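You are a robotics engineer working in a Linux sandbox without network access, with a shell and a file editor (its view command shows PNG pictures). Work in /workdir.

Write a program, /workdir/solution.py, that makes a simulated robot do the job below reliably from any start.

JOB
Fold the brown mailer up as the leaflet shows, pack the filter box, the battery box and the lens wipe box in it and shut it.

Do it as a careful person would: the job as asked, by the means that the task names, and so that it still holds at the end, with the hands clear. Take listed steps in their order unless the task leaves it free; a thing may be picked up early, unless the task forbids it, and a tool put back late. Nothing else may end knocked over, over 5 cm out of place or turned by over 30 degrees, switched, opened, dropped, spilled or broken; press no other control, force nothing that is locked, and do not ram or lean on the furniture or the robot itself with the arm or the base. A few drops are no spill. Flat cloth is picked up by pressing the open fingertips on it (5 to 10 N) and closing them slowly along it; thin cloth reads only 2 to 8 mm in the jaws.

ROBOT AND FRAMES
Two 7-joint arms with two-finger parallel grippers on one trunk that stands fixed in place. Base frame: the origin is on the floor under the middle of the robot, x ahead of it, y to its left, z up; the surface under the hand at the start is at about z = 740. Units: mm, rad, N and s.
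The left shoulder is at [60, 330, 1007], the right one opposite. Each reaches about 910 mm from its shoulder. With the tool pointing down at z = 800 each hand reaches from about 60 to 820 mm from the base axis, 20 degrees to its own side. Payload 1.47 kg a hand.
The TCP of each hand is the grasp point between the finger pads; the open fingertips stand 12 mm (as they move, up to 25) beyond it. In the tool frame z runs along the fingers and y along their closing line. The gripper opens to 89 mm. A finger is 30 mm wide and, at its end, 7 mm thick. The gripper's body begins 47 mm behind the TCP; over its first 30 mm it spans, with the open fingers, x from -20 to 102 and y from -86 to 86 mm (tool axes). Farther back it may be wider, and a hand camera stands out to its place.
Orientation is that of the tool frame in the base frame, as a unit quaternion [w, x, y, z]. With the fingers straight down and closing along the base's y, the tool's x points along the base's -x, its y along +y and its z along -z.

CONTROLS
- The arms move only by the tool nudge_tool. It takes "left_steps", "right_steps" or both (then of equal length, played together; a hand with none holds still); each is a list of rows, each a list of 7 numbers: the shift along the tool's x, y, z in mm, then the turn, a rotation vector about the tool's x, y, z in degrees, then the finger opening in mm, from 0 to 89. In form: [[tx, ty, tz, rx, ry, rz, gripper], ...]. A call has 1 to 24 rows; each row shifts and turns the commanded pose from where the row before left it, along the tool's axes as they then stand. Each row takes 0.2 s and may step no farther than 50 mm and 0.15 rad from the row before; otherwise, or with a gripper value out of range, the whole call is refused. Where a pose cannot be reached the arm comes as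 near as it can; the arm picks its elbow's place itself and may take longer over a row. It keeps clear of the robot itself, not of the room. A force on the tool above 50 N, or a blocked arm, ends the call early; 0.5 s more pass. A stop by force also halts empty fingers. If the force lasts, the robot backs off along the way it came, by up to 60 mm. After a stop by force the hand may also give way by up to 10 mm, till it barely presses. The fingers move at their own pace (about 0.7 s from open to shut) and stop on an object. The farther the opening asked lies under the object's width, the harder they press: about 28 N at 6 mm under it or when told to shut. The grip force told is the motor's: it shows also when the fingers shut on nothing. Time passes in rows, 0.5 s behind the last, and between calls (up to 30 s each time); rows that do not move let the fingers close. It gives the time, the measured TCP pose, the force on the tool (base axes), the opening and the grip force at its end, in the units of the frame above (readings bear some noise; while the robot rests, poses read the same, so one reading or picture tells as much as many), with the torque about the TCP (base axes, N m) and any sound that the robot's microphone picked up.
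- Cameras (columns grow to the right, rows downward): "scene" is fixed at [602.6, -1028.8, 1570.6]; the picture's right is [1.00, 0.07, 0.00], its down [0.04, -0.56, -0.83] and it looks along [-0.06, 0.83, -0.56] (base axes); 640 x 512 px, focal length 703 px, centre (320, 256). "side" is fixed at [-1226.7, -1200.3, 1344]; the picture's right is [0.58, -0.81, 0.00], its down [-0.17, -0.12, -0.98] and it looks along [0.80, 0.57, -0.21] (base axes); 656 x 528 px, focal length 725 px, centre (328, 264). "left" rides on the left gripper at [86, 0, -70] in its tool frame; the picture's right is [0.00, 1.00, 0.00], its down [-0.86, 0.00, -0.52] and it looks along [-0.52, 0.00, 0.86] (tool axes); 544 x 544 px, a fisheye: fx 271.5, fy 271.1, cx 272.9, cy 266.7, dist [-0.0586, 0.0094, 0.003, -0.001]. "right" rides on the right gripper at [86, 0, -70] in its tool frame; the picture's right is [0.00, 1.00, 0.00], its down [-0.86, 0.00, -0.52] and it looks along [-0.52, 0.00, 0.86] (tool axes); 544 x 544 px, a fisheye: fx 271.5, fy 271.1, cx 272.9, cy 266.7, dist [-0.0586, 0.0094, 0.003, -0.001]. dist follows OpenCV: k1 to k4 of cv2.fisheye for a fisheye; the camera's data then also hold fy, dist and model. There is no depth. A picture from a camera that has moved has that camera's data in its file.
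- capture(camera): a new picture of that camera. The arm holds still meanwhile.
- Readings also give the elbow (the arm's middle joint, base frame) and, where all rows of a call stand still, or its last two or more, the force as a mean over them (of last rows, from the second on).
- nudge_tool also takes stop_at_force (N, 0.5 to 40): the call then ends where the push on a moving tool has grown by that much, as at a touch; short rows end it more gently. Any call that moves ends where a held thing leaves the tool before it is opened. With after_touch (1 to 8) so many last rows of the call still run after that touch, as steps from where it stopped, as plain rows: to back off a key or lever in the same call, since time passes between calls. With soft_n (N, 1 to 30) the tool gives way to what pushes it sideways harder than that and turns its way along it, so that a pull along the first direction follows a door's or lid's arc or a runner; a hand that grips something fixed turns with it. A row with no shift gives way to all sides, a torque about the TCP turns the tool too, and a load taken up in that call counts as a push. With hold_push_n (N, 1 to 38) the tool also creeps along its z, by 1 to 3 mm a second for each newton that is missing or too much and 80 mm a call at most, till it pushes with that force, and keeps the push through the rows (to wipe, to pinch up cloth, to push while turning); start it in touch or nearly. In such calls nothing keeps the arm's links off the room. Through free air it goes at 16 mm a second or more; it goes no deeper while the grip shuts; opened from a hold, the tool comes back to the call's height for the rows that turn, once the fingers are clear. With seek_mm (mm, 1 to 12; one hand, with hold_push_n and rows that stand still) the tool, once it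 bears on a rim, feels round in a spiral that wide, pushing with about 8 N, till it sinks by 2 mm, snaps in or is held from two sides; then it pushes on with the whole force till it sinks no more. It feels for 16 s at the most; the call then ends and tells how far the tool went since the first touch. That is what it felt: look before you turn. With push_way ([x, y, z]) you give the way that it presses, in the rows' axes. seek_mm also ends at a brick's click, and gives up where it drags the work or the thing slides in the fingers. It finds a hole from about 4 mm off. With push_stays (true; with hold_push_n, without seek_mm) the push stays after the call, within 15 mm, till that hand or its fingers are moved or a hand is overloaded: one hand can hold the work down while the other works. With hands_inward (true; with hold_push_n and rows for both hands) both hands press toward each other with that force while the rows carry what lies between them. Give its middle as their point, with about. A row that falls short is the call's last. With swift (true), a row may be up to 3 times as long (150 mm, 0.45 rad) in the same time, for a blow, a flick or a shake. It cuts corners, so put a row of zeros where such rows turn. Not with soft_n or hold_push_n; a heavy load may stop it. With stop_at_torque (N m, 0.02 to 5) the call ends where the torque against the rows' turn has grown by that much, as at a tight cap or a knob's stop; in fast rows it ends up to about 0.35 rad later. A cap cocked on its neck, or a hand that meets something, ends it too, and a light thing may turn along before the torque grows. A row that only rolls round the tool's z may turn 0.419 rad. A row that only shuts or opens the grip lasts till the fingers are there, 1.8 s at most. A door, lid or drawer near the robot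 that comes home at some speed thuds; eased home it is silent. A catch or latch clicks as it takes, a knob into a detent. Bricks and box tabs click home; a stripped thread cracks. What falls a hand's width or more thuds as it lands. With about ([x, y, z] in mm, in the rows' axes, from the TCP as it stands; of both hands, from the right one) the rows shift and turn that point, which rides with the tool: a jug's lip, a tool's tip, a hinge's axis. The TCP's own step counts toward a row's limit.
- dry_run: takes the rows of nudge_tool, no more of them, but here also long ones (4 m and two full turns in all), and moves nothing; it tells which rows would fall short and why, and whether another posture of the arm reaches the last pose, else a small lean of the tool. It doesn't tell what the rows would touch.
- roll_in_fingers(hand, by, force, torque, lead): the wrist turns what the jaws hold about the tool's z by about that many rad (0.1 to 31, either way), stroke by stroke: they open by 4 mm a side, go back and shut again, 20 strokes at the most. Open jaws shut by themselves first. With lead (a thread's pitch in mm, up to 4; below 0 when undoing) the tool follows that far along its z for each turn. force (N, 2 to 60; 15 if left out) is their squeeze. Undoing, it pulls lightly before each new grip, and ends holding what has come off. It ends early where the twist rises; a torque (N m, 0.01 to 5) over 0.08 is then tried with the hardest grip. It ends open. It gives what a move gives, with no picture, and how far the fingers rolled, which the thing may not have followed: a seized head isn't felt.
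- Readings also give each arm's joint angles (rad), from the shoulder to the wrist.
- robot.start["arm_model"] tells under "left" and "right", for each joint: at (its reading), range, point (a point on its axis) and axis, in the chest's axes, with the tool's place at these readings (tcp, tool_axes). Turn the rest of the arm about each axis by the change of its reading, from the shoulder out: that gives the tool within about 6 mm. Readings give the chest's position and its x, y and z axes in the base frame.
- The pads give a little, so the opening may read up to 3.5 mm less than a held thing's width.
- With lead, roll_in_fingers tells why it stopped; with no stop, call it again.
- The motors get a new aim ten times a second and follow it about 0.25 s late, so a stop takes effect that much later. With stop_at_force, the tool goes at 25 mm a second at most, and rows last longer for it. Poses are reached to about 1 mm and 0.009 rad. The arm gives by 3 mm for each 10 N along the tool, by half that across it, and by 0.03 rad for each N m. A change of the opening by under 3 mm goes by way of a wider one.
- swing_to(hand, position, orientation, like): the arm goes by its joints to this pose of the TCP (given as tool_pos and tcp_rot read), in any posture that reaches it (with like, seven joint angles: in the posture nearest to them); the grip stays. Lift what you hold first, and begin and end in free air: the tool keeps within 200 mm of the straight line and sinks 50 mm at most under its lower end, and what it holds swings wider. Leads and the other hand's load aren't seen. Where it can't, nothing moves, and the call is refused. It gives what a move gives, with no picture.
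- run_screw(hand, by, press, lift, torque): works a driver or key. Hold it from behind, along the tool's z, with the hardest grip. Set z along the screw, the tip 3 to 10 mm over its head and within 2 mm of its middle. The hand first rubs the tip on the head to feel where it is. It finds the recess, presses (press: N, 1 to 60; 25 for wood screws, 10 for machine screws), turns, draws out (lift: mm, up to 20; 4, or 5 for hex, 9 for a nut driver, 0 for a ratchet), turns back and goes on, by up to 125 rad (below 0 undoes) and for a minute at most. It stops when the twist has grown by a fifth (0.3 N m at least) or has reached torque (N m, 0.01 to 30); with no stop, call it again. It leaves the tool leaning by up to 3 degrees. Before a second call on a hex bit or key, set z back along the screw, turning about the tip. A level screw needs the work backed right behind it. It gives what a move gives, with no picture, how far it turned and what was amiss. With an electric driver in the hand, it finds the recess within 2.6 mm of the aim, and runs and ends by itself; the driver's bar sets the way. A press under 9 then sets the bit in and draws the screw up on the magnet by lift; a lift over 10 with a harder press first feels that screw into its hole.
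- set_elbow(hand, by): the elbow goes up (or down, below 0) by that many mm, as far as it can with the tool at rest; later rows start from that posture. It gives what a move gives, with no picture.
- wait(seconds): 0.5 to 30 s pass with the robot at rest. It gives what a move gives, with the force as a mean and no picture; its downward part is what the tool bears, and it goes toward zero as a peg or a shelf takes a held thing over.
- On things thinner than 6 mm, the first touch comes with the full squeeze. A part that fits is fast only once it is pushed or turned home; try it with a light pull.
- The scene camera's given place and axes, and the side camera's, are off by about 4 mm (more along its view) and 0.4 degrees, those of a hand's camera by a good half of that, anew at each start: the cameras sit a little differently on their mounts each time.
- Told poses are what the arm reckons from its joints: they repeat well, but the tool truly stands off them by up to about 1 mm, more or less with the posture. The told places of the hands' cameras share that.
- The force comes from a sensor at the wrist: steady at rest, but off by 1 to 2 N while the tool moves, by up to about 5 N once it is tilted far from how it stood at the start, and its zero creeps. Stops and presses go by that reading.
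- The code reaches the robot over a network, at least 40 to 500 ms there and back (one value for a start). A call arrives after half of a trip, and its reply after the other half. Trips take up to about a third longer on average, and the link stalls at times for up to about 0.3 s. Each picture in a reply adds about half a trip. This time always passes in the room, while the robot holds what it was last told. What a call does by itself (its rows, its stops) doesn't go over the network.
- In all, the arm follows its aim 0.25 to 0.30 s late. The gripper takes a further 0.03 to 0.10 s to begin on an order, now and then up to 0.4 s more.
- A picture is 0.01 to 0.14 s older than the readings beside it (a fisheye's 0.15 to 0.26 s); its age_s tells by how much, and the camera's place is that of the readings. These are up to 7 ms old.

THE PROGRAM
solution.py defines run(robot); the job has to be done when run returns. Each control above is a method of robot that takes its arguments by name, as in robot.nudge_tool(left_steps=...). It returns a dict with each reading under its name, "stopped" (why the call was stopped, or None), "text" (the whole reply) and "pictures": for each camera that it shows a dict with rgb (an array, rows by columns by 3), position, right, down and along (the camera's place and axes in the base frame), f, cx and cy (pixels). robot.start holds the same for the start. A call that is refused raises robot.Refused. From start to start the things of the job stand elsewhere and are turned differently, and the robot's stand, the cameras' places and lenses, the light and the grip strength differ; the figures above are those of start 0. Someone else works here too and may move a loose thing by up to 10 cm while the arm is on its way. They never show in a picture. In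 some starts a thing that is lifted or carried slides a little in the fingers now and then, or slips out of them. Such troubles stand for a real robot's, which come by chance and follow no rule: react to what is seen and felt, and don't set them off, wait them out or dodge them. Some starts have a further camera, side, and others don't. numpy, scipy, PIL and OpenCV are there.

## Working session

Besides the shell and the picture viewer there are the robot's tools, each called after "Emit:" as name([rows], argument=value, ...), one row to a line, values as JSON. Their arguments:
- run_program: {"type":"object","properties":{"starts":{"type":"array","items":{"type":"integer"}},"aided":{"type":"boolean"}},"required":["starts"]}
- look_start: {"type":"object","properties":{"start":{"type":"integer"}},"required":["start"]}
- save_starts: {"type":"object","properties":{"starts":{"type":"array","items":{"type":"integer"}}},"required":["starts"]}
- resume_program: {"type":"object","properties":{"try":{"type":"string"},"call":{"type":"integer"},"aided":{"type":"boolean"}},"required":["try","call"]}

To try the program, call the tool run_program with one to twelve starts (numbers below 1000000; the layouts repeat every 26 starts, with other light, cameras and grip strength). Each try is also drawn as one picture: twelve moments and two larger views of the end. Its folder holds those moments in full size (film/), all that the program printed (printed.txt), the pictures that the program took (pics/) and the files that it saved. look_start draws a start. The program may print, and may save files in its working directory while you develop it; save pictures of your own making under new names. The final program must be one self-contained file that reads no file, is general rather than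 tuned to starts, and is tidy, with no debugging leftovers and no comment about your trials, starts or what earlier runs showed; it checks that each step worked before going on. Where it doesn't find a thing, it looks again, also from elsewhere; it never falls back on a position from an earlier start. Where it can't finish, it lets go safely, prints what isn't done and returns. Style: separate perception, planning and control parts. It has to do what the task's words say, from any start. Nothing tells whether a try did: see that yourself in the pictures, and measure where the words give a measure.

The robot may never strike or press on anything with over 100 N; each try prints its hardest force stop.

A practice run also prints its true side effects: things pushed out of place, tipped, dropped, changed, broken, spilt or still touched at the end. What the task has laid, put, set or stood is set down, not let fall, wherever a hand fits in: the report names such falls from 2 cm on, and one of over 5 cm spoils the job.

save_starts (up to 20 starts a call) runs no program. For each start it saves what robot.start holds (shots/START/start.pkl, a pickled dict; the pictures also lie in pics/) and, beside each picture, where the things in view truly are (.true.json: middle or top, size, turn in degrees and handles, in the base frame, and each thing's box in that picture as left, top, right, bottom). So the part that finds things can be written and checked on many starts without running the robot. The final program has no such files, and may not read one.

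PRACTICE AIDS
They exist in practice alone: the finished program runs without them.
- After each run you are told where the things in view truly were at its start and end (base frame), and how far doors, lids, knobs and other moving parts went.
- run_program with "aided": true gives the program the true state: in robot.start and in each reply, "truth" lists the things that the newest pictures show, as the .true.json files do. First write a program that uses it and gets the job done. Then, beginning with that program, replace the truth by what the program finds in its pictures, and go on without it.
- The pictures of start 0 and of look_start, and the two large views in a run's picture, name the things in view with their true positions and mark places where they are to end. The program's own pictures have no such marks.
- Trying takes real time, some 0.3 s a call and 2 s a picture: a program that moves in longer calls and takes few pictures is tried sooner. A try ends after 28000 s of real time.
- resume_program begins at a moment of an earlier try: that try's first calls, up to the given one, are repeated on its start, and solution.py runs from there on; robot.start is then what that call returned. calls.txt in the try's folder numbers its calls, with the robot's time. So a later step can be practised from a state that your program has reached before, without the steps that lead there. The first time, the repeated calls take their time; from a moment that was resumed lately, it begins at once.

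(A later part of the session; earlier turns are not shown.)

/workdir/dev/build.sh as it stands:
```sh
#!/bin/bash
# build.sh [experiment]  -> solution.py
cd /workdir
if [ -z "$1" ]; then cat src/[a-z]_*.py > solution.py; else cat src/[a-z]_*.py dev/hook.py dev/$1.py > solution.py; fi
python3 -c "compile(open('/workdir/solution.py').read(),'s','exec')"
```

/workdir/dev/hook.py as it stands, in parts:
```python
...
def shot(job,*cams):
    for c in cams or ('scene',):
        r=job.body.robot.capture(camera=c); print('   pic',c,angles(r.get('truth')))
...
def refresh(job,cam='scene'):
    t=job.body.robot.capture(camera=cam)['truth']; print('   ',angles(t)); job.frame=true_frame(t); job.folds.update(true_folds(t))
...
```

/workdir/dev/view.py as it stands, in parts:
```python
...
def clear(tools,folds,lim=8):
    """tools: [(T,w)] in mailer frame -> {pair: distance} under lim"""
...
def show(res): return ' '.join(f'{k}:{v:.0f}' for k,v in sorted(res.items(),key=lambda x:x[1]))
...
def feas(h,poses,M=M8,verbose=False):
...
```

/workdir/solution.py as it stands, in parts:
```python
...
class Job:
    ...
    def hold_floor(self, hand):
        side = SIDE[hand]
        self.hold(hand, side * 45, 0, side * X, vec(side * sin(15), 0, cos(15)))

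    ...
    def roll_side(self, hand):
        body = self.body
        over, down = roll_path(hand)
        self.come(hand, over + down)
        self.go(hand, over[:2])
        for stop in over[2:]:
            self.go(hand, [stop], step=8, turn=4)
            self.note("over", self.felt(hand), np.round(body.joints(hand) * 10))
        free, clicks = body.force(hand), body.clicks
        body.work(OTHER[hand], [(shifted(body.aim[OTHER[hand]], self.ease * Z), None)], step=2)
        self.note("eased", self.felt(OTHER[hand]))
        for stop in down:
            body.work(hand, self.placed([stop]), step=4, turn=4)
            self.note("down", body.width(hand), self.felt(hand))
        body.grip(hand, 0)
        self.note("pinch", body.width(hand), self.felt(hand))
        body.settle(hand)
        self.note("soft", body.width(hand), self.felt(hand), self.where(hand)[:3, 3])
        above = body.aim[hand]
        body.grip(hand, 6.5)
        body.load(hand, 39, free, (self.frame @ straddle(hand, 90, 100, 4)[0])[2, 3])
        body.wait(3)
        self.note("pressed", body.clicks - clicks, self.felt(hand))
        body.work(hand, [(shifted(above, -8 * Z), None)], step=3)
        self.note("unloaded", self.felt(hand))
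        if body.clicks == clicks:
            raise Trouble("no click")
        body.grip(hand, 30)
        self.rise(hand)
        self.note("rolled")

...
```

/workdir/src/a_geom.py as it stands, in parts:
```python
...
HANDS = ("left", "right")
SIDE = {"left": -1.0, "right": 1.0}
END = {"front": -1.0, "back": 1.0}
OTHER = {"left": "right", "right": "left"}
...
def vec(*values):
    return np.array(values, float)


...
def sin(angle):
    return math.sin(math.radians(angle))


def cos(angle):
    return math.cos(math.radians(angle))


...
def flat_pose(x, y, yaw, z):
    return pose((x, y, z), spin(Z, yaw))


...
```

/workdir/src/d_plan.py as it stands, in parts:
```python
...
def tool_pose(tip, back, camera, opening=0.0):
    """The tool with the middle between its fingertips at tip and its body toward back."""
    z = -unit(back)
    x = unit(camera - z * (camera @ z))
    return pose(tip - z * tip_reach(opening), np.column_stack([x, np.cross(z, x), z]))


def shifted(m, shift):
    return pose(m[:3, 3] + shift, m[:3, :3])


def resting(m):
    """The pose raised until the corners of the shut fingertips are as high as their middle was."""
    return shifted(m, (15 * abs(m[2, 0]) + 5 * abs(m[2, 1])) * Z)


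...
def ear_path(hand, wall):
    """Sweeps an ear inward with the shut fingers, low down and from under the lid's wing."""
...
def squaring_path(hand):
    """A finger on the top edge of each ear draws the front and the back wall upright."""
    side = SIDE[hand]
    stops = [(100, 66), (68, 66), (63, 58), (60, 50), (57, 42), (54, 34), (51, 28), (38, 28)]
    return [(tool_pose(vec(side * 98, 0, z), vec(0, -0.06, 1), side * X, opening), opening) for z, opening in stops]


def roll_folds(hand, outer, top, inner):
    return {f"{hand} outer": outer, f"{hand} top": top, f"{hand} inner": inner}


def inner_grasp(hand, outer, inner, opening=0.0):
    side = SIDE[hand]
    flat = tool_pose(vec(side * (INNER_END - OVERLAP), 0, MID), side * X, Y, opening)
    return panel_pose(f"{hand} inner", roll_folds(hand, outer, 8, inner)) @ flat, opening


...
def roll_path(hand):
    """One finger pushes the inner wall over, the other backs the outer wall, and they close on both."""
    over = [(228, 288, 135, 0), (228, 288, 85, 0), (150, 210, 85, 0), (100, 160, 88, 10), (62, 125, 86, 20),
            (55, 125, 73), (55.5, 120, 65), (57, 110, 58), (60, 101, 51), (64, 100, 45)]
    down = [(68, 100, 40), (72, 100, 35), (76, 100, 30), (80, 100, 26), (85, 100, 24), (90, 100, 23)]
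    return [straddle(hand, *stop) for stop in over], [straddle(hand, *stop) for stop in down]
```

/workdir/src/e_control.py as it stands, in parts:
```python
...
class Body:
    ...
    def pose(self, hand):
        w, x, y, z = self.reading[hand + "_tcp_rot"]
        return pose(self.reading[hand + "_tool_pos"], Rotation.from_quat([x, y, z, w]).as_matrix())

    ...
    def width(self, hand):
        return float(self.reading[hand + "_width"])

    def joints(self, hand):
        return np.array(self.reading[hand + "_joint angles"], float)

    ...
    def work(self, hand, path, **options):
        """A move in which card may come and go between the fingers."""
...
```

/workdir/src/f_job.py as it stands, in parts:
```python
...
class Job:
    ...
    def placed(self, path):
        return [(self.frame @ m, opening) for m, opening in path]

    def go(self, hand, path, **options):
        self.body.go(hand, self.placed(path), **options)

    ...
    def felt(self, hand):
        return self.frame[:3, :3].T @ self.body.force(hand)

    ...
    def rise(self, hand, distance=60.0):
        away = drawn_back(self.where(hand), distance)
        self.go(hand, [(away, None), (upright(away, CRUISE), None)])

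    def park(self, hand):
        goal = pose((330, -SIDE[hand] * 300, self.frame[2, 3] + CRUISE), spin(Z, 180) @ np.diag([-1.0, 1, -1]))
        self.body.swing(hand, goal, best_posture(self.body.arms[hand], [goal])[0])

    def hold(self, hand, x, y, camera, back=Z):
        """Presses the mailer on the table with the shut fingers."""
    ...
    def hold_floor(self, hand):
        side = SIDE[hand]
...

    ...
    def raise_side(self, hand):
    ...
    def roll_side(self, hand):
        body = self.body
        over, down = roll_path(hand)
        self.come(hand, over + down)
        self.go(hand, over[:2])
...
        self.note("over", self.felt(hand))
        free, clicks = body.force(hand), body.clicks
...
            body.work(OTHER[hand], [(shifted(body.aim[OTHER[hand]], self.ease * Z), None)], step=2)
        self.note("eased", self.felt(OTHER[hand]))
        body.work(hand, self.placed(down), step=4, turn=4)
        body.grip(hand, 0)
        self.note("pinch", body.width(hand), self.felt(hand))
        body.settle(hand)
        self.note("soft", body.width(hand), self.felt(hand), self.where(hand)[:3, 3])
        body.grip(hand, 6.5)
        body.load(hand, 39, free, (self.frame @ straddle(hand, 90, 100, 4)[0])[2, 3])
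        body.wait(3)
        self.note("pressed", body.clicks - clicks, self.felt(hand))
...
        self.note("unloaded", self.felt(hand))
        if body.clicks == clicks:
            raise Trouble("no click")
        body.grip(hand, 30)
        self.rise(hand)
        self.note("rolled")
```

Emit:
resume_program(try="029_start8", call=132, aided=true)

```text
start 8: the program ran to its end; ended at 367 s after 37 calls; force stops 0; side effects: none; picture: runs/047_start8/film.png
truly, at the start (base frame, mm): brown mailer middle [519.0, -3.0, 741.0], turned -88.0 degrees; filter box middle [422.0, 283.0, 748.0], turned 164.0 degrees; brown mailer inside top [523.0, -2.0, 743.0], turned -88.0 degrees; battery box middle [412.0, -294.0, 751.0], turned -157.0 degrees; lens wipe box middle [686.0, -254.0, 749.0], turned 56.0 degrees; brown mailer right inner wall middle [526.0, -202.0, 741.0], turned to 0.0 degrees (shut 90.0, open 0.0); brown mailer right wall top middle [525.0, -167.0, 741.0], turned to 0.0 degrees (shut 90.0, open 0.0); brown mailer right front ear middle [432.0, -128.0, 741.0], turned to -0.0 degrees (shut 90.0, open 0.0); brown mailer right outer wall middle [524.0, -133.0, 741.0], turned to 0.0 degrees (shut 90.0, open 0.0); brown mailer right back ear middle [615.0, -122.0, 741.0], turned to 0.0 degrees (shut 90.0, open 0.0); brown mailer left front ear middle [423.0, 116.0, 741.0], turned to -0.0 degrees (shut 90.0, open 0.0); brown mailer front wall middle [426.0, -6.0, 741.0], turned to 0.0 degrees (shut 90.0, open 0.0); brown mailer left outer wall middle [515.0, 127.0, 741.0], turned to 0.0 degrees (shut 90.0, open 0.0); brown mailer left wall top middle [513.0, 162.0, 741.0], turned to 0.0 degrees (shut 90.0, open 0.0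); brown mailer left inner wall middle [512.0, 196.0, 741.0], turned to 0.0 degrees (shut 90.0, open 0.0); brown mailer right lid wing middle [708.0, -106.0, 741.0], turned to 0.0 degrees (shut 90.0, open 0.0)
truly, at the end (base frame, mm): brown mailer middle [516.0, -10.0, 741.0], turned -85.0 degrees; filter box middle [422.0, 283.0, 748.0], turned 164.0 degrees; brown mailer inside top [520.0, -10.0, 743.0], turned -85.0 degrees; battery box middle [412.0, -294.0, 751.0], turned -157.0 degrees; lens wipe box middle [686.0, -254.0, 749.0], turned 56.0 degrees; brown mailer left lid wing middle [569.0, 105.0, 865.0], turned to 0.1 degrees (shut 90.0, open 0.0); brown mailer right lid wing middle [587.0, -115.0, 865.0], turned to -1.1 degrees (shut 90.0, open 0.0); brown mailer right wall top middle [523.0, -105.0, 805.0], turned to 89.5 degrees (shut 90.0, open 0.0); brown mailer left inner wall middle [500.0, 188.0, 743.0], turned to 0.0 degrees (shut 90.0, open 0.0); brown mailer right front ear middle [489.0, -108.0, 772.0], turned to 89.5 degrees (shut 90.0, open 0.0); brown mailer left front ear middle [472.0, 87.0, 772.0], turned to 78.0 degrees (shut 90.0, open 0.0); brown mailer left wall top middle [502.0, 154.0, 742.0], turned to 0.1 degrees (shut 90.0, open 0.0); brown mailer right outer wall middle [524.0, -108.0, 773.0], turned to 89.6 degrees (shut 90.0, open 0.0); brown mailer tuck flap middle [579.0, -5.0, 952.0], turned to -0.0 degrees (shut 90.0, open 0.0); brown mailer right inner wall middle [523.0, -101.0, 774.0], turned to 89.8 degrees (shut 90.0, open 0.0); brown mailer left outer wall middle [505.0, 119.0, 742.0], turned to 0.6 degrees (shut 90.0, open 0.0)
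truly, parts that move: brown mailer right inner wall turns from 90 (shut) to 0 (open) degrees: 0 at the start, 0 to 139.9 on the way, 89.8 at the end; brown mailer right wall top turns from 90 (shut) to 0 (open) degrees: 0 at the start, -1.9 to 90.9 on the way, 89.5 at the end; brown mailer right front ear turns from 90 (shut) to 0 (open) degrees: -0 at the start, -0.5 to 149.4 on the way, 89.5 at the end; brown mailer right outer wall turns from 90 (shut) to 0 (open) degrees: 0 at the start, -0.3 to 90.5 on the way, 89.6 at the end; brown mailer right back ear turns from 90 (shut) to 0 (open) degrees: 0 at the start, -0.4 to 142.1 on the way, 89.5 at the end; brown mailer left front ear turns from 90 (shut) to 0 (open) degrees: -0 at the start, -2.1 to 147.2 on the way, 78 at the end; brown mailer front wall turns from 90 (shut) to 0 (open) degrees: 0 at the start, 0 to 136 on the way, 88.8 at the end; brown mailer left outer wall turns from 90 (shut) to 0 (open) degrees: 0 at the start, 0 to 3.3 on the way, 0.6 at the end
314.1 over [0.5 0.1 0.1] [ -9.  10.  14.  20. -10.  12. -22.] | Lbe=80 Lfe=85 Rbe=87 Rin=30 Rout=57 Rtop=4 f=92 ~516,-9,742_y-86
316.1 over [ 0.8  0.8 -0.5] [ -9.   9.  15.  21. -12.  11. -21.] | Lbe=81 Rbe=89 Rfe=89 Rin=32 Rout=86 Rtop=5
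317.7 over [1.2 1.6 1.6] [ -8.   8.  14.  22. -14.  10. -18.] | Rbe=90 Rfe=90 Rin=50 Rout=90 Rtop=13 ~516,-9,741_y-86
318.9 over [1.4 0.7 1.2] [ -8.   8.  14.  23. -16.   8. -16.] | Rin=70 Rtop=15
319.6 over [1.  0.7 1.8] [ -8.   8.  14.  23. -17.   8. -16.] | Rin=82
320.4 over [0.8 1.1 1.5] [ -8.   8.  14.  23. -17.   8. -15.] | Rin=94 Rlidw=-1 Rtop=14
321.9 over [0.2 1.4 0.7] [ -8.   8.  13.  23. -17.   8. -15.] | Lfe=83 Rin=105 Rlidw=-2 Rtop=13
322.6 over [0.4 1.2 1.7] [ -7.   8.  13.  23. -17.   8. -15.] | Rin=117 Rtop=12
324.0 eased [-0.1  0.7  4.6] | Lbe=80 Lfe=81 Rin=119 Rlidw=-1 Rout=89 Rtop=10
325.0 down 30.7 [0.6 1.6 1.6] | Lfe=82 Rin=127 Rout=90 Rtop=11
326.0 down 27.1 [0.3 0.9 1.5] | Rin=136 Rtop=10
327.0 down 24.1 [-0.3  0.5  3.6] | Rin=140 Rtop=12
328.5 down 21.4 [-0.  -0.5  7.8] | Rin=136 Rtop=21
329.8 down 17.5 [-0.7  0.6  6.1] | Lfe=81 Rin=131 Rtop=34
331.2 down 13.2 [-1.7  2.7  4.1] | Rin=126 Rtop=47
332.1 pinch 9.2 [-0.4  2.5  2.4] | Rin=124 Rtop=55
334.7 soft 9.2 [0.2 1.1 2.7] [95.  -2.4 53.7] | Lbe=79 Rin=120 Rtop=59
337.2 load 9.2 [-1.7 -1.7  6.6] 52.5 | Rtop=60
338.4 load 9.2 [-1.1 -0.5  9.4] 50.8 | Rin=119
339.6 load 9.2 [ 0.8 -0.8  9.7] 46.6 |
340.8 load 9.2 [-1.7 -1.2 10.2] 43.2 | Rtop=61
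342.0 load 9.2 [-1.9 -2.8 18. ] 42.2 | Rin=118
343.2 load 9.6 [-0.6 -1.9 21.6] 40.6 | Rin=104 Rtop=76
   >> heard: click, click
344.4 load 9.6 [-0.1 -1.2 27.8] 39.6 | Rin=100 Rtop=80
345.6 load 9.6 [-1.9 -2.7 33.9] 38.9 | Rin=94 Rtop=86
346.6 load 9.6 [-0.8 -3.2 38.7] 38.6 | Rin=92 Rtop=88
350.2 pressed 2 [ 3.6  0.1 40.8] | Rin=90 Rtop=91
353.6 unloaded [ 1.6  1.  -0.3] | Lout=2 ~516,-10,745_y-86 t2
357.5 rolled | Lbe=78 Lfe=80 b=90 f=89 ~516,-10,741_y-86
    Lfe=78 Rfe=90 Rin=90 Rlidw=-1 Rout=90 Rtop=90 ~516,-10,741 y-85
```

```bash
cd /workdir
python3 - <<'EOF'
p='src/f_job.py'; s=open(p).read()
s=s.replace("""        above = body.aim[hand]
""","")
s=s.replace("body.work(hand, [(shifted(above, -8 * Z), None)], step=3)","body.work(hand, [(body.pose(hand), None)], step=3)")
s=s.replace("""        body.work(OTHER[hand], [(shifted(body.aim[OTHER[hand]], self.ease * Z), None)], step=2)
""","""        if self.ease:
            body.work(OTHER[hand], [(shifted(body.aim[OTHER[hand]], self.ease * Z), None)], step=2)
""")
s=s.replace("""        self.hold(hand, side * 45, 0, side * X, vec(side * sin(15), 0, cos(15)))""","""        self.hold(hand, side * 35, 0, -Y, vec(side * sin(10), 0, cos(10)))""")
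s=s.replace("""        for stop in over[2:]:
            self.go(hand, [stop], step=8, turn=4)
            self.note("over", self.felt(hand), np.round(body.joints(hand) * 10))
""","""        self.go(hand, over[2:], step=8, turn=4)
        self.note("over", self.felt(hand))
""")
s=s.replace("""        for stop in down:
            body.work(hand, self.placed([stop]), step=4, turn=4)
            self.note("down", body.width(hand), self.felt(hand))
""","""        body.work(hand, self.placed(down), step=4, turn=4)
""")
open(p,'w').write(s)
EOF
cat > /tmp/t3.py <<'EOF'
exec(open('/workdir/dev/view.py').read())
def holder(h): s=SIDE[h]; return (resting(tool_pose(vec(s*35,0,3),vec(s*sin(10),0,cos(10)),-Y)),0)
def worst(paths,skip=()):
    W={}
    for tools,F in paths:
        for k,v in clear(tools,F,lim=12).items(): W[k]=min(W.get(k,99),v)
    return show({k:v for k,v in W.items() if not any(w in k for w in skip)})
for b in(66,80,90):
    F={'front':b,'back':b,**{f'{h} {w} ear':84 for h in HANDS for w in END},**roll_folds('right',41,2,26)}
    print(b,'side',worst([([holder('right'),inner_grasp('left',o,i)],{**F,**roll_folds('left',o,8,i)}) for o,i in[(0,67),(15,54),(30,41),(45,28),(60,16),(72,7),(82,0)]],('1fin',)))
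    print(b,'ears',worst([([p],{**F,**roll_folds('left',45,2,28)}) for p in squaring_path('left')],('fin',)))
    for w in END: print(b,w,worst([([holder('right'),p],{'front':b,'back':b}) for p in ear_path('left',w)[0]],(' ear',)))
F={'front':90,'back':90,**{f'{h} {w} ear':90 for h in HANDS for w in END},**roll_folds('right',90,90,90),**roll_folds('left',90,90,90)}
o,d=roll_path('left'); print('roll',worst([([holder('right'),p],F) for p in o+d],('left',)))
for x,y in((516,-9),(545,-70)):
  for h in HANDS: feas(h,[holder(h)[0]],flat_pose(x,y,-90,740))
EOF
python3 /tmp/t3.py; tail -2 runs/047_start8/calls.txt
cat > dev/x2.py <<'EOF'
def run(robot):
    job=Job(robot); job.frame=flat_pose(516,-10,-85.3,740); b=job.body; job.ease=0
    try:
        refresh(job)
        job.hold_floor('right')
        job.raise_side('left')
        job.roll_side('left')
        job.park('left'); job.rise('right'); job.park('right')
        refresh(job)
    except Trouble as e: print('TROUBLE',e); shot(job,'scene','right','left')
EOF
dev/build.sh x2
```

```text
66 side 0fin-1-floor:-0 0fin1-floor:1 0body-right front ear:10
66 ears 0kn-1-left front ear:9
66 front 0fin-1-floor:-0 0fin1-floor:1 1fin-1-left outer:7 1fin1-left outer:8 1fin-1-left top:8 1fin1-left top:9
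66 back 0fin-1-floor:-0 0fin1-floor:1 1fin-1-left outer:7 1fin1-left outer:7 1fin1-left top:8 1fin-1-left top:9
80 side 0fin-1-floor:-0 0fin1-floor:1 1cam-tuck:7 0body-right front ear:11
80 ears 0kn-1-left front ear:10
80 front 0fin-1-floor:-0 0fin1-floor:1 1kn-1-front:7 1fin-1-left outer:7 1fin1-left outer:8 1fin-1-left top:8 1fin1-left top:9
80 back 0fin-1-floor:-0 0fin1-floor:1 1fin-1-left outer:7 1fin1-left outer:7 1fin1-left top:8 1fin-1-left top:9 1body-left wing:10
90 side 0fin-1-floor:-0 0fin1-floor:1 0box-lid:2 0box-right wing:9 0body-right front ear:10
90 ears 0kn1-left wing:-1 0kn1-lid:-1 0lk1-left wing:-1 0lk1-lid:2 0lk1-tuck:6
90 front 1kn-1-front:-1 0fin-1-floor:-0 0fin1-floor:1 0box-lid:2 1fin-1-left outer:7 1fin1-left outer:8 1fin-1-left top:8 1fin1-left top:9 0box-right wing:9 1fin-1-front:11
90 back 1body-lid:-1 1body-left wing:-1 0fin-1-floor:-0 1kn1-left wing:0 1kn1-lid:1 1lk1-left wing:1 0fin1-floor:1 1lk1-lid:2 0box-lid:2 1kn1-back:7 1fin-1-left outer:7 1fin1-left outer:7 1fin1-left top:8 1fin-1-left top:9 0box-right wing:9 1fin1-back:12
roll 0fin-1-floor:-0 0fin1-floor:1 0body-right top:2 0body-right inner:2 0box-lid:2 0body-right front ear:8 0body-right outer:8 0box-right wing:9 HH body-lk-1:22
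left cost 0.29 min [ -0.06   0.28   0.58   1.44  -0.29   0.55  -2.46  61.51 329.14] max [  0.01   0.59   0.7    2.02  -0.15   1.47  -2.43  89.27 336.36]
right cost 0.13 min [  0.26   0.19   0.25   1.5   -0.05   0.52  -2.71  72.16 -74.23] max [  0.33   0.49   0.26   2.06   0.07   1.44  -2.55  86.53 -48.2 ]
left cost 0.87 min [  0.52   0.44   0.03   1.07  -0.02   0.64  -2.66  49.23 241.6 ] max [  0.62   0.65   0.09   1.76   0.15   1.57  -2.49  82.66 261.6 ]
right cost 0.25 min [  -0.17    0.22    0.54    1.51   -0.2     0.56   -2.66   65.25 -135.24] max [  -0.12    0.55    0.64    2.05   -0.09    1.45   -2.62   88.69 -109.25]
168 366.5 s swing_to
169 366.6 s capture
```

```bash
cd /workdir && ls && cat src/a_geom.py src/b_model.py src/c_see.py
```

```text
dev
pics
runs
shots
solution.py
src
start0
"""Folds the brown mailer, packs the three small boxes in it and shuts it.

Parts: geometry and models, perception, planning, control, and the job itself.
Lengths are in mm, forces in N, angles in degrees (joint angles in rad).
"""
import math

import cv2
import numpy as np
from scipy.optimize import least_squares
from scipy.spatial.transform import Rotation

# ---------------------------------------------------------------------------
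# Geometry
# ---------------------------------------------------------------------------

HANDS = ("left", "right")
SIDE = {"left": -1.0, "right": 1.0}
END = {"front": -1.0, "back": 1.0}
OTHER = {"left": "right", "right": "left"}
X, Y, Z = np.eye(3)


class Trouble(Exception):
    """A step did not work and could not be put right."""


def vec(*values):
    return np.array(values, float)


def unit(v):
    return v / np.linalg.norm(v)


def sin(angle):
    return math.sin(math.radians(angle))


def cos(angle):
    return math.cos(math.radians(angle))


def wrap(angle, period=360.0):
    return (angle + period / 2) % period - period / 2


def ramp(t, ts, values):
    return float(np.interp(t, ts, values))


def spin(axis, angle):
    """Rotation matrix about a unit axis."""
    x, y, z = axis
    k = np.array([[0, -z, y], [z, 0, -x], [-y, x, 0]])
    return np.eye(3) + sin(angle) * k + (1 - cos(angle)) * k @ k


def pose(position=(0, 0, 0), rotation=None):
    m = np.eye(4)
    m[:3, 3] = position
    if rotation is not None:
        m[:3, :3] = rotation
    return m


def about(point, axis, angle):
    """The motion that turns space about a line."""
    r = spin(axis, angle)
    return pose(np.asarray(point) - r @ point, r)


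def inverse(m):
    return pose(-m[:3, :3].T @ m[:3, 3], m[:3, :3].T)


def carry(m, points):
    return np.asarray(points, float) @ m[:3, :3].T + m[:3, 3]


def rotvec(r):
    return Rotation.from_matrix(r).as_rotvec()


def blend(a, b, t):
    turn = Rotation.from_rotvec(t * rotvec(a[:3, :3].T @ b[:3, :3])).as_matrix()
    return pose(a[:3, 3] + t * (b[:3, 3] - a[:3, 3]), a[:3, :3] @ turn)


def apart(a, b):
    """Distance and angle between two poses."""
    return (float(np.linalg.norm(a[:3, 3] - b[:3, 3])),
            math.degrees(np.linalg.norm(rotvec(a[:3, :3].T @ b[:3, :3]))))


def flat_pose(x, y, yaw, z):
    return pose((x, y, z), spin(Z, yaw))


def yaw_of(m):
    return math.degrees(math.atan2(m[1, 0], m[0, 0]))


# ---------------------------------------------------------------------------
# Models: the mailer, the gripper, the arm
# ---------------------------------------------------------------------------
# The mailer's frame lies on the table under the middle of its floor: x toward its
# right side wall, y toward its lid.

OPEN = 89.0
LEVER = 200.0
CARD = 3.0
MID = CARD / 2
FLOOR_X, FLOOR_Y, WALL = 98.3, 61.5, 63.0
EAR_X, EAR_END = 95.0, 151.5
ROLL_X, INNER_X, INNER_END = 161.5, 168.3, 229.5
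LID_Y, TUCK_Y, TUCK_END = 124.4, 244.2, 301.0
WING_X, WING_END = 87.0, 141.0


def mirrored(points):
    return [(-x, y) for x, y in reversed(points)]


def build_panels():
    """name: (parent, point on the crease, its axis, outline when flat)."""
    notch = [(11 * cos(a), -LID_Y + 11 * sin(a)) for a in (180, 135, 90, 45, 0)]
    tuck = [(83, TUCK_Y), (83, 283), (80.5, 292), (74, 298.5), (65, TUCK_END)]
    panels = {
        "floor": (None, None, None, [(-FLOOR_X, -FLOOR_Y), (FLOOR_X, -FLOOR_Y),
                                     (FLOOR_X, FLOOR_Y), (-FLOOR_X, FLOOR_Y)]),
        "front": ("floor", (0, -FLOOR_Y), -X, [(-EAR_X, -FLOOR_Y), (-EAR_X, -LID_Y), *notch,
                                               (EAR_X, -LID_Y), (EAR_X, -FLOOR_Y)]),
        "back": ("floor", (0, FLOOR_Y), X, [(-EAR_X, FLOOR_Y), (EAR_X, FLOOR_Y),
                                            (EAR_X, LID_Y), (-EAR_X, LID_Y)]),
        "lid": ("back", (0, LID_Y), X, [(-WING_X, LID_Y), (WING_X, LID_Y),
                                        (WING_X, TUCK_Y), (-WING_X, TUCK_Y)]),
        "tuck": ("lid", (0, TUCK_Y), X, tuck + mirrored(tuck)),
    }
    ear = [(EAR_X, 63.5), (148, 64), (EAR_END, 68), (EAR_END, 107), (127, 120), (EAR_X, 123)]
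    wing = [(WING_X, 126), (100, 129), (112, 138), (124, 152), (WING_END, 180),
            (WING_END, 219), (WING_X, 237)]
    right = {
        "back ear": ("back", EAR_X, ear),
        "front ear": ("front", EAR_X, [(x, -y) for x, y in reversed(ear)]),
        "wing": ("lid", WING_X, wing),
        "outer": ("floor", FLOOR_X, [(FLOOR_X, -62.5), (ROLL_X, -62.5), (ROLL_X, 62.5), (FLOOR_X, 62.5)]),
        "top": ("{} outer", ROLL_X, [(ROLL_X, -58.5), (INNER_X, -58.5), (INNER_X, 58.5), (ROLL_X, 58.5)]),
        "inner": ("{} top", INNER_X, [(INNER_X, -58.5), (INNER_END, -55.3), (INNER_END, 55.3), (INNER_X, 58.5)]),
    }
    for hand, s in SIDE.items():
        for name, (parent, x, outline) in right.items():
            panels[f"{hand} {name}"] = (parent.format(hand), (s * x, 0), -s * Y,
                                        outline if s > 0 else mirrored(outline))
    return panels


PANELS = build_panels()


def panel_pose(name, folds):
    """The motion that takes a panel from flat to where these crease angles put it."""
    parent, point, axis, _ = PANELS[name]
    if parent is None:
        return np.eye(4)
    return panel_pose(parent, folds) @ about(vec(*point, MID), axis, folds.get(name, 0.0))


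def tip_reach(opening):
    """How far the fingertips stand beyond the TCP."""
    return math.sqrt(55.0 ** 2 - (opening / 2 - 9.0) ** 2) - 30.0


class Arm:
    """Kinematics of one arm, in the base frame."""

    def __init__(self, start, hand):
        model = start["arm_model"][hand]
        chest = pose(start["chest position"], np.array(start["chest axes"], float).T)
        self.zero = np.array(model["at"])
        self.low, self.high = np.array(model["range"]).T
        self.points = carry(chest, model["point"])
        self.axes = np.array([unit(chest[:3, :3] @ a) for a in model["axis"]])
        turn = Rotation.from_matrix(np.array(model["tool_axes"]).T).as_matrix()
        self.tool = chest @ pose(model["tcp"], turn)

    def forward(self, joints):
        """The tool's pose, the joints' places and their axes."""
        m, points, axes = np.eye(4), [], []
        for point, axis, turn in zip(self.points, self.axes, np.degrees(joints - self.zero)):
            points.append(m[:3, :3] @ point + m[:3, 3])
            axes.append(m[:3, :3] @ axis)
            m = m @ about(point, axis, turn)
        return m @ self.tool, np.array(points), np.array(axes)

    def reach(self, joints):
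        """The tool's pose, the joints' places, and how the joints move the tool."""
        tool, points, axes = self.forward(joints)
        return tool, points, np.vstack([np.cross(axes, tool[:3, 3] - points).T, LEVER * axes.T])

    def solve(self, goal, joints, rounds=40):
        """The nearest joint angles that reach a pose, and by how much they miss it."""
        joints = np.array(joints, float)
        for _ in range(rounds):
            tool, _, jac = self.reach(joints)
            miss = np.r_[goal[:3, 3] - tool[:3, 3], LEVER * rotvec(goal[:3, :3] @ tool[:3, :3].T)]
            if np.linalg.norm(miss) < 0.3:
                break
            step = jac.T @ np.linalg.solve(jac @ jac.T + 25 * np.eye(6), miss)
            joints = np.clip(joints + step * min(1.0, 0.4 / np.abs(step).max()), self.low, self.high)
        return joints, float(np.linalg.norm(miss))

# ---------------------------------------------------------------------------
# Perception
# ---------------------------------------------------------------------------

class Camera:
    """One picture with its lens and its place."""

    def __init__(self, picture):
        self.rgb = picture["rgb"]
        self.place = np.array(picture["position"], float)
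        self.axes = np.array([picture["right"], picture["down"], picture["along"]], float)
        self.focal = vec(picture["f"], picture.get("fy", picture["f"]))
        self.centre = vec(picture["cx"], picture["cy"])
        self.bend = picture["dist"] if picture.get("model") == "fisheye" else None
```

```bash
cd /workdir && cat src/d_plan.py
```

```text
# ---------------------------------------------------------------------------
# Planning
# ---------------------------------------------------------------------------
# A path is a list of (tool pose, opening). Paths for the mailer are in the mailer's frame.

CRUISE = 330.0
ELBOW_LIMIT, ELBOW_HEIGHT, NIMBLE = 385.0, 1100.0, 60.0


def tool_pose(tip, back, camera, opening=0.0):
    """The tool with the middle between its fingertips at tip and its body toward back."""
    z = -unit(back)
    x = unit(camera - z * (camera @ z))
    return pose(tip - z * tip_reach(opening), np.column_stack([x, np.cross(z, x), z]))


def shifted(m, shift):
    return pose(m[:3, 3] + shift, m[:3, :3])


def resting(m):
    """The pose raised until the corners of the shut fingertips are as high as their middle was."""
    return shifted(m, (15 * abs(m[2, 0]) + 5 * abs(m[2, 1])) * Z)


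def drawn_back(m, distance):
    return shifted(m, -distance * m[:3, 2])


def upright(m, height):
    """The pose over this one at that height, with the tool pointing down."""
    axis = np.cross(m[:3, 2], -Z)
    lean = math.degrees(math.atan2(np.linalg.norm(axis), -m[2, 2]))
    turn = spin(unit(axis), lean) if lean > 1e-3 else np.eye(3)
    return pose((m[0, 3], m[1, 3], height), turn @ m[:3, :3])


def steps_along(poses, step=60.0, turn=15.0):
    dense = [poses[0]]
    for goal in poses[1:]:
        begin = dense[-1]
        distance, angle = apart(begin, goal)
        count = round(max(distance / step, angle / turn))
        dense += [blend(begin, goal, i / count) for i in range(1, count + 1)]
    return dense


def strain(arm, joints, poses, enough=math.inf):
    """How badly an arm that starts at these joint angles would follow the poses."""
    worst = 0.0
    for goal in poses:
        after, miss = arm.solve(goal, joints, 12)
        margin = np.minimum(after - arm.low, arm.high - after).min()
        _, links, jac = arm.reach(after)
        worst = max(worst, miss + 10 * max(0.0, 0.3 - margin)
                    + 0.05 * max(0.0, links[2:, 1].max() - ELBOW_LIMIT)
                    + 0.02 * max(0.0, ELBOW_HEIGHT - links[3, 2])
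                    + 4 * max(0.0, np.abs(after - joints).max() - 0.4)
                    + 0.08 * max(0.0, NIMBLE - np.linalg.svd(jac, compute_uv=False)[-1])
                    + 0.2 * abs(after[2]) + 0.2 * max(0.0, abs(after[4]) - 1.5))
        if worst >= enough:
            break
        joints = after
    return worst


def best_posture(arm, poses):
    """Joint angles at the first pose from which the arm follows the rest best, and their strain."""
    poses, tried, best, cost = steps_along(poses), [], None, math.inf
    away = poses[0][:3, 3] - arm.points[0]
    for twist in (0.0, -0.5, 0.5, -1.0, 1.0):
        for wrist in ((0.0, 1.3), (1.5, -0.8), (-1.5, -0.8)):
            for roll in (-2.0, 0.0, 2.0):
                seed = [math.atan2(away[1], away[0]) - twist, 0.5, twist, 1.9, *wrist, roll]
                joints, miss = arm.solve(poses[0], seed, 25)
                if miss < 1.0 and all(np.abs(joints - known).max() > 0.15 for known in tried):
                    tried.append(joints)
                    effort = strain(arm, joints, poses, cost)
                    if effort < cost:
                        best, cost = joints, effort
    return best, cost


class Crease:
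    """A crease seen along its axis: places and tool poses at a radius and an angle from it."""

    def __init__(self, name, folds=None, along=0.0):
        parent, point, axis, outline = PANELS[name]
        out = np.cross(Z, axis)
        self.reach = max((vec(*corner, 0) - vec(*point, 0)) @ out for corner in outline)
        m = panel_pose(parent, folds or {})
        self.point = carry(m, vec(*point, MID) + along * np.abs(axis))
        self.axis, self.out, self.up = (m[:3, :3] @ v for v in (axis, out, Z))

    def heading(self, angle):
        return cos(angle) * self.out + sin(angle) * self.up

    def at(self, radius, angle):
        return self.point + radius * self.heading(angle)

    def tool(self, tip, angle, camera, opening):
        return tool_pose(tip, self.heading(angle), camera, opening), opening

    def finger(self, tip, angle, camera, opening):
        """The tool with the pad of its outer finger ending at tip."""
        return self.tool(tip + self.heading(angle + 90) * opening / 2, angle, camera, opening)


LIFT_OPENING = 40.0
LIFT_LEAN = 82.0
OVERLAP = 19.0


def lifting_path(crease, camera, drop):
    """Raises a flat panel by the friction of a pad that bears on its edge, and lets it spring back."""
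    stops = [(-5, 5), (-5, 15), (-4.5, 30), (-4, 45), (-3.5, 60), (-3, 72), (-2, 55), (10, 42)]
    return [crease.finger(crease.at(crease.reach + r, a) - drop * Z, LIFT_LEAN, camera, LIFT_OPENING)
            for r, a in stops]


def shovel_path(crease, camera, lean):
    """Gets the outer finger under a slightly raised panel and takes it up until both lie parallel."""
    def under(angle, depth, gap):
        edge = crease.at(crease.reach, angle) - gap * crease.heading(lean + 90)
        return crease.finger(edge - depth * crease.heading(lean), lean, camera, LIFT_OPENING)
    return [under(33, -10, 13), under(33, OVERLAP - 3, 11), under(35, OVERLAP, 0),
            under((35 + lean) / 2, OVERLAP, 0), under(lean, OVERLAP, 0)]


def ear_grasp(wall, wall_angle, ear_angle, opening=0.0):
    """The right hand on a wall's right ear, slanted so that it keeps off the table."""
    end, ear = END[wall], f"right {wall} ear"
    flat = tool_pose(vec(EAR_X + 36, end * (FLOOR_Y + 32), MID), vec(cos(29), end * sin(29), 0), end * Y, opening)
    return panel_pose(ear, {wall: wall_angle, ear: ear_angle}) @ flat, opening


def wall_path(wall):
    """Overbends a wall by its ear, which has to lie flat by the time the wall is upright."""
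    up = [(angle, ramp(angle, (0, 90), (60, 0))) for angle in (10, 20, 30, 45, 60, 75, 90, 105, 120, 138)]
    down = [(115, 0), (90, 0), (82, 12)]
    return [ear_grasp(wall, *angles) for angles in up], [ear_grasp(wall, *angles) for angles in down]


def ear_path(hand, wall):
    """Sweeps an ear inward with the shut fingers, low down and from under the lid's wing."""
    mirror = vec(SIDE[hand], END[wall], 1)
    inward = -0.25 if wall == "back" else -0.05
    stops = [((146, 92), (0.75, 0.3)), ((146, 60), (0.8, 0.1)), ((133, 40), (0.75, 0.6 * inward)),
             ((113, 29), (0.55, inward)), ((94, 29), (0.3, inward)), ((80, 41), (0.2, inward))]
    path = [(tool_pose(mirror * (*tip, 20), mirror * (*lean, 1), mirror * X), 0.0) for tip, lean in stops]
    return [(drawn_back(path[0][0], 70), 0.0)] + path, path[-2:-5:-1]


def squaring_path(hand):
    """A finger on the top edge of each ear draws the front and the back wall upright."""
    side = SIDE[hand]
    stops = [(100, 66), (68, 66), (63, 58), (60, 50), (57, 42), (54, 34), (51, 28), (38, 28)]
    return [(tool_pose(vec(side * 98, 0, z), vec(0, -0.06, 1), side * X, opening), opening) for z, opening in stops]


def roll_folds(hand, outer, top, inner):
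    return {f"{hand} outer": outer, f"{hand} top": top, f"{hand} inner": inner}


def inner_grasp(hand, outer, inner, opening=0.0):
    side = SIDE[hand]
    flat = tool_pose(vec(side * (INNER_END - OVERLAP), 0, MID), side * X, Y, opening)
    return panel_pose(f"{hand} inner", roll_folds(hand, outer, 8, inner)) @ flat, opening


def side_path(hand):
    """Stands an outer wall up by its inner wall."""
    up = [(15, 54), (30, 41), (45, 28), (60, 16), (72, 7), (82, 0)]
    return [inner_grasp(hand, *angles) for angles in up], [inner_grasp(hand, *a) for a in ((65, 14), (48, 28))]


def straddle(hand, inner, outer, height, tilt=30.0):
    """The tool over a side wall, its pads this far out and their lowest corners this high.

    It leans to the front, so that its palm can press on the wall."""
    tip = vec(SIDE[hand] * (inner + outer) / 2, 12, height + 15 * sin(tilt))
    return tool_pose(tip, vec(0, -sin(tilt), cos(tilt)), -Y, outer - inner), outer - inner


def roll_path(hand):
    """One finger pushes the inner wall over, the other backs the outer wall, and they close on both."""
    over = [(228, 288, 135, 0), (228, 288, 85, 0), (150, 210, 85, 0), (100, 160, 88, 10), (62, 125, 86, 20),
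            (55, 125, 73), (55.5, 120, 65), (57, 110, 58), (60, 101, 51), (64, 100, 45)]
    down = [(68, 100, 40), (72, 100, 35), (76, 100, 30), (80, 100, 26), (85, 100, 24), (90, 100, 23)]
    return [straddle(hand, *stop) for stop in over], [straddle(hand, *stop) for stop in down]
```

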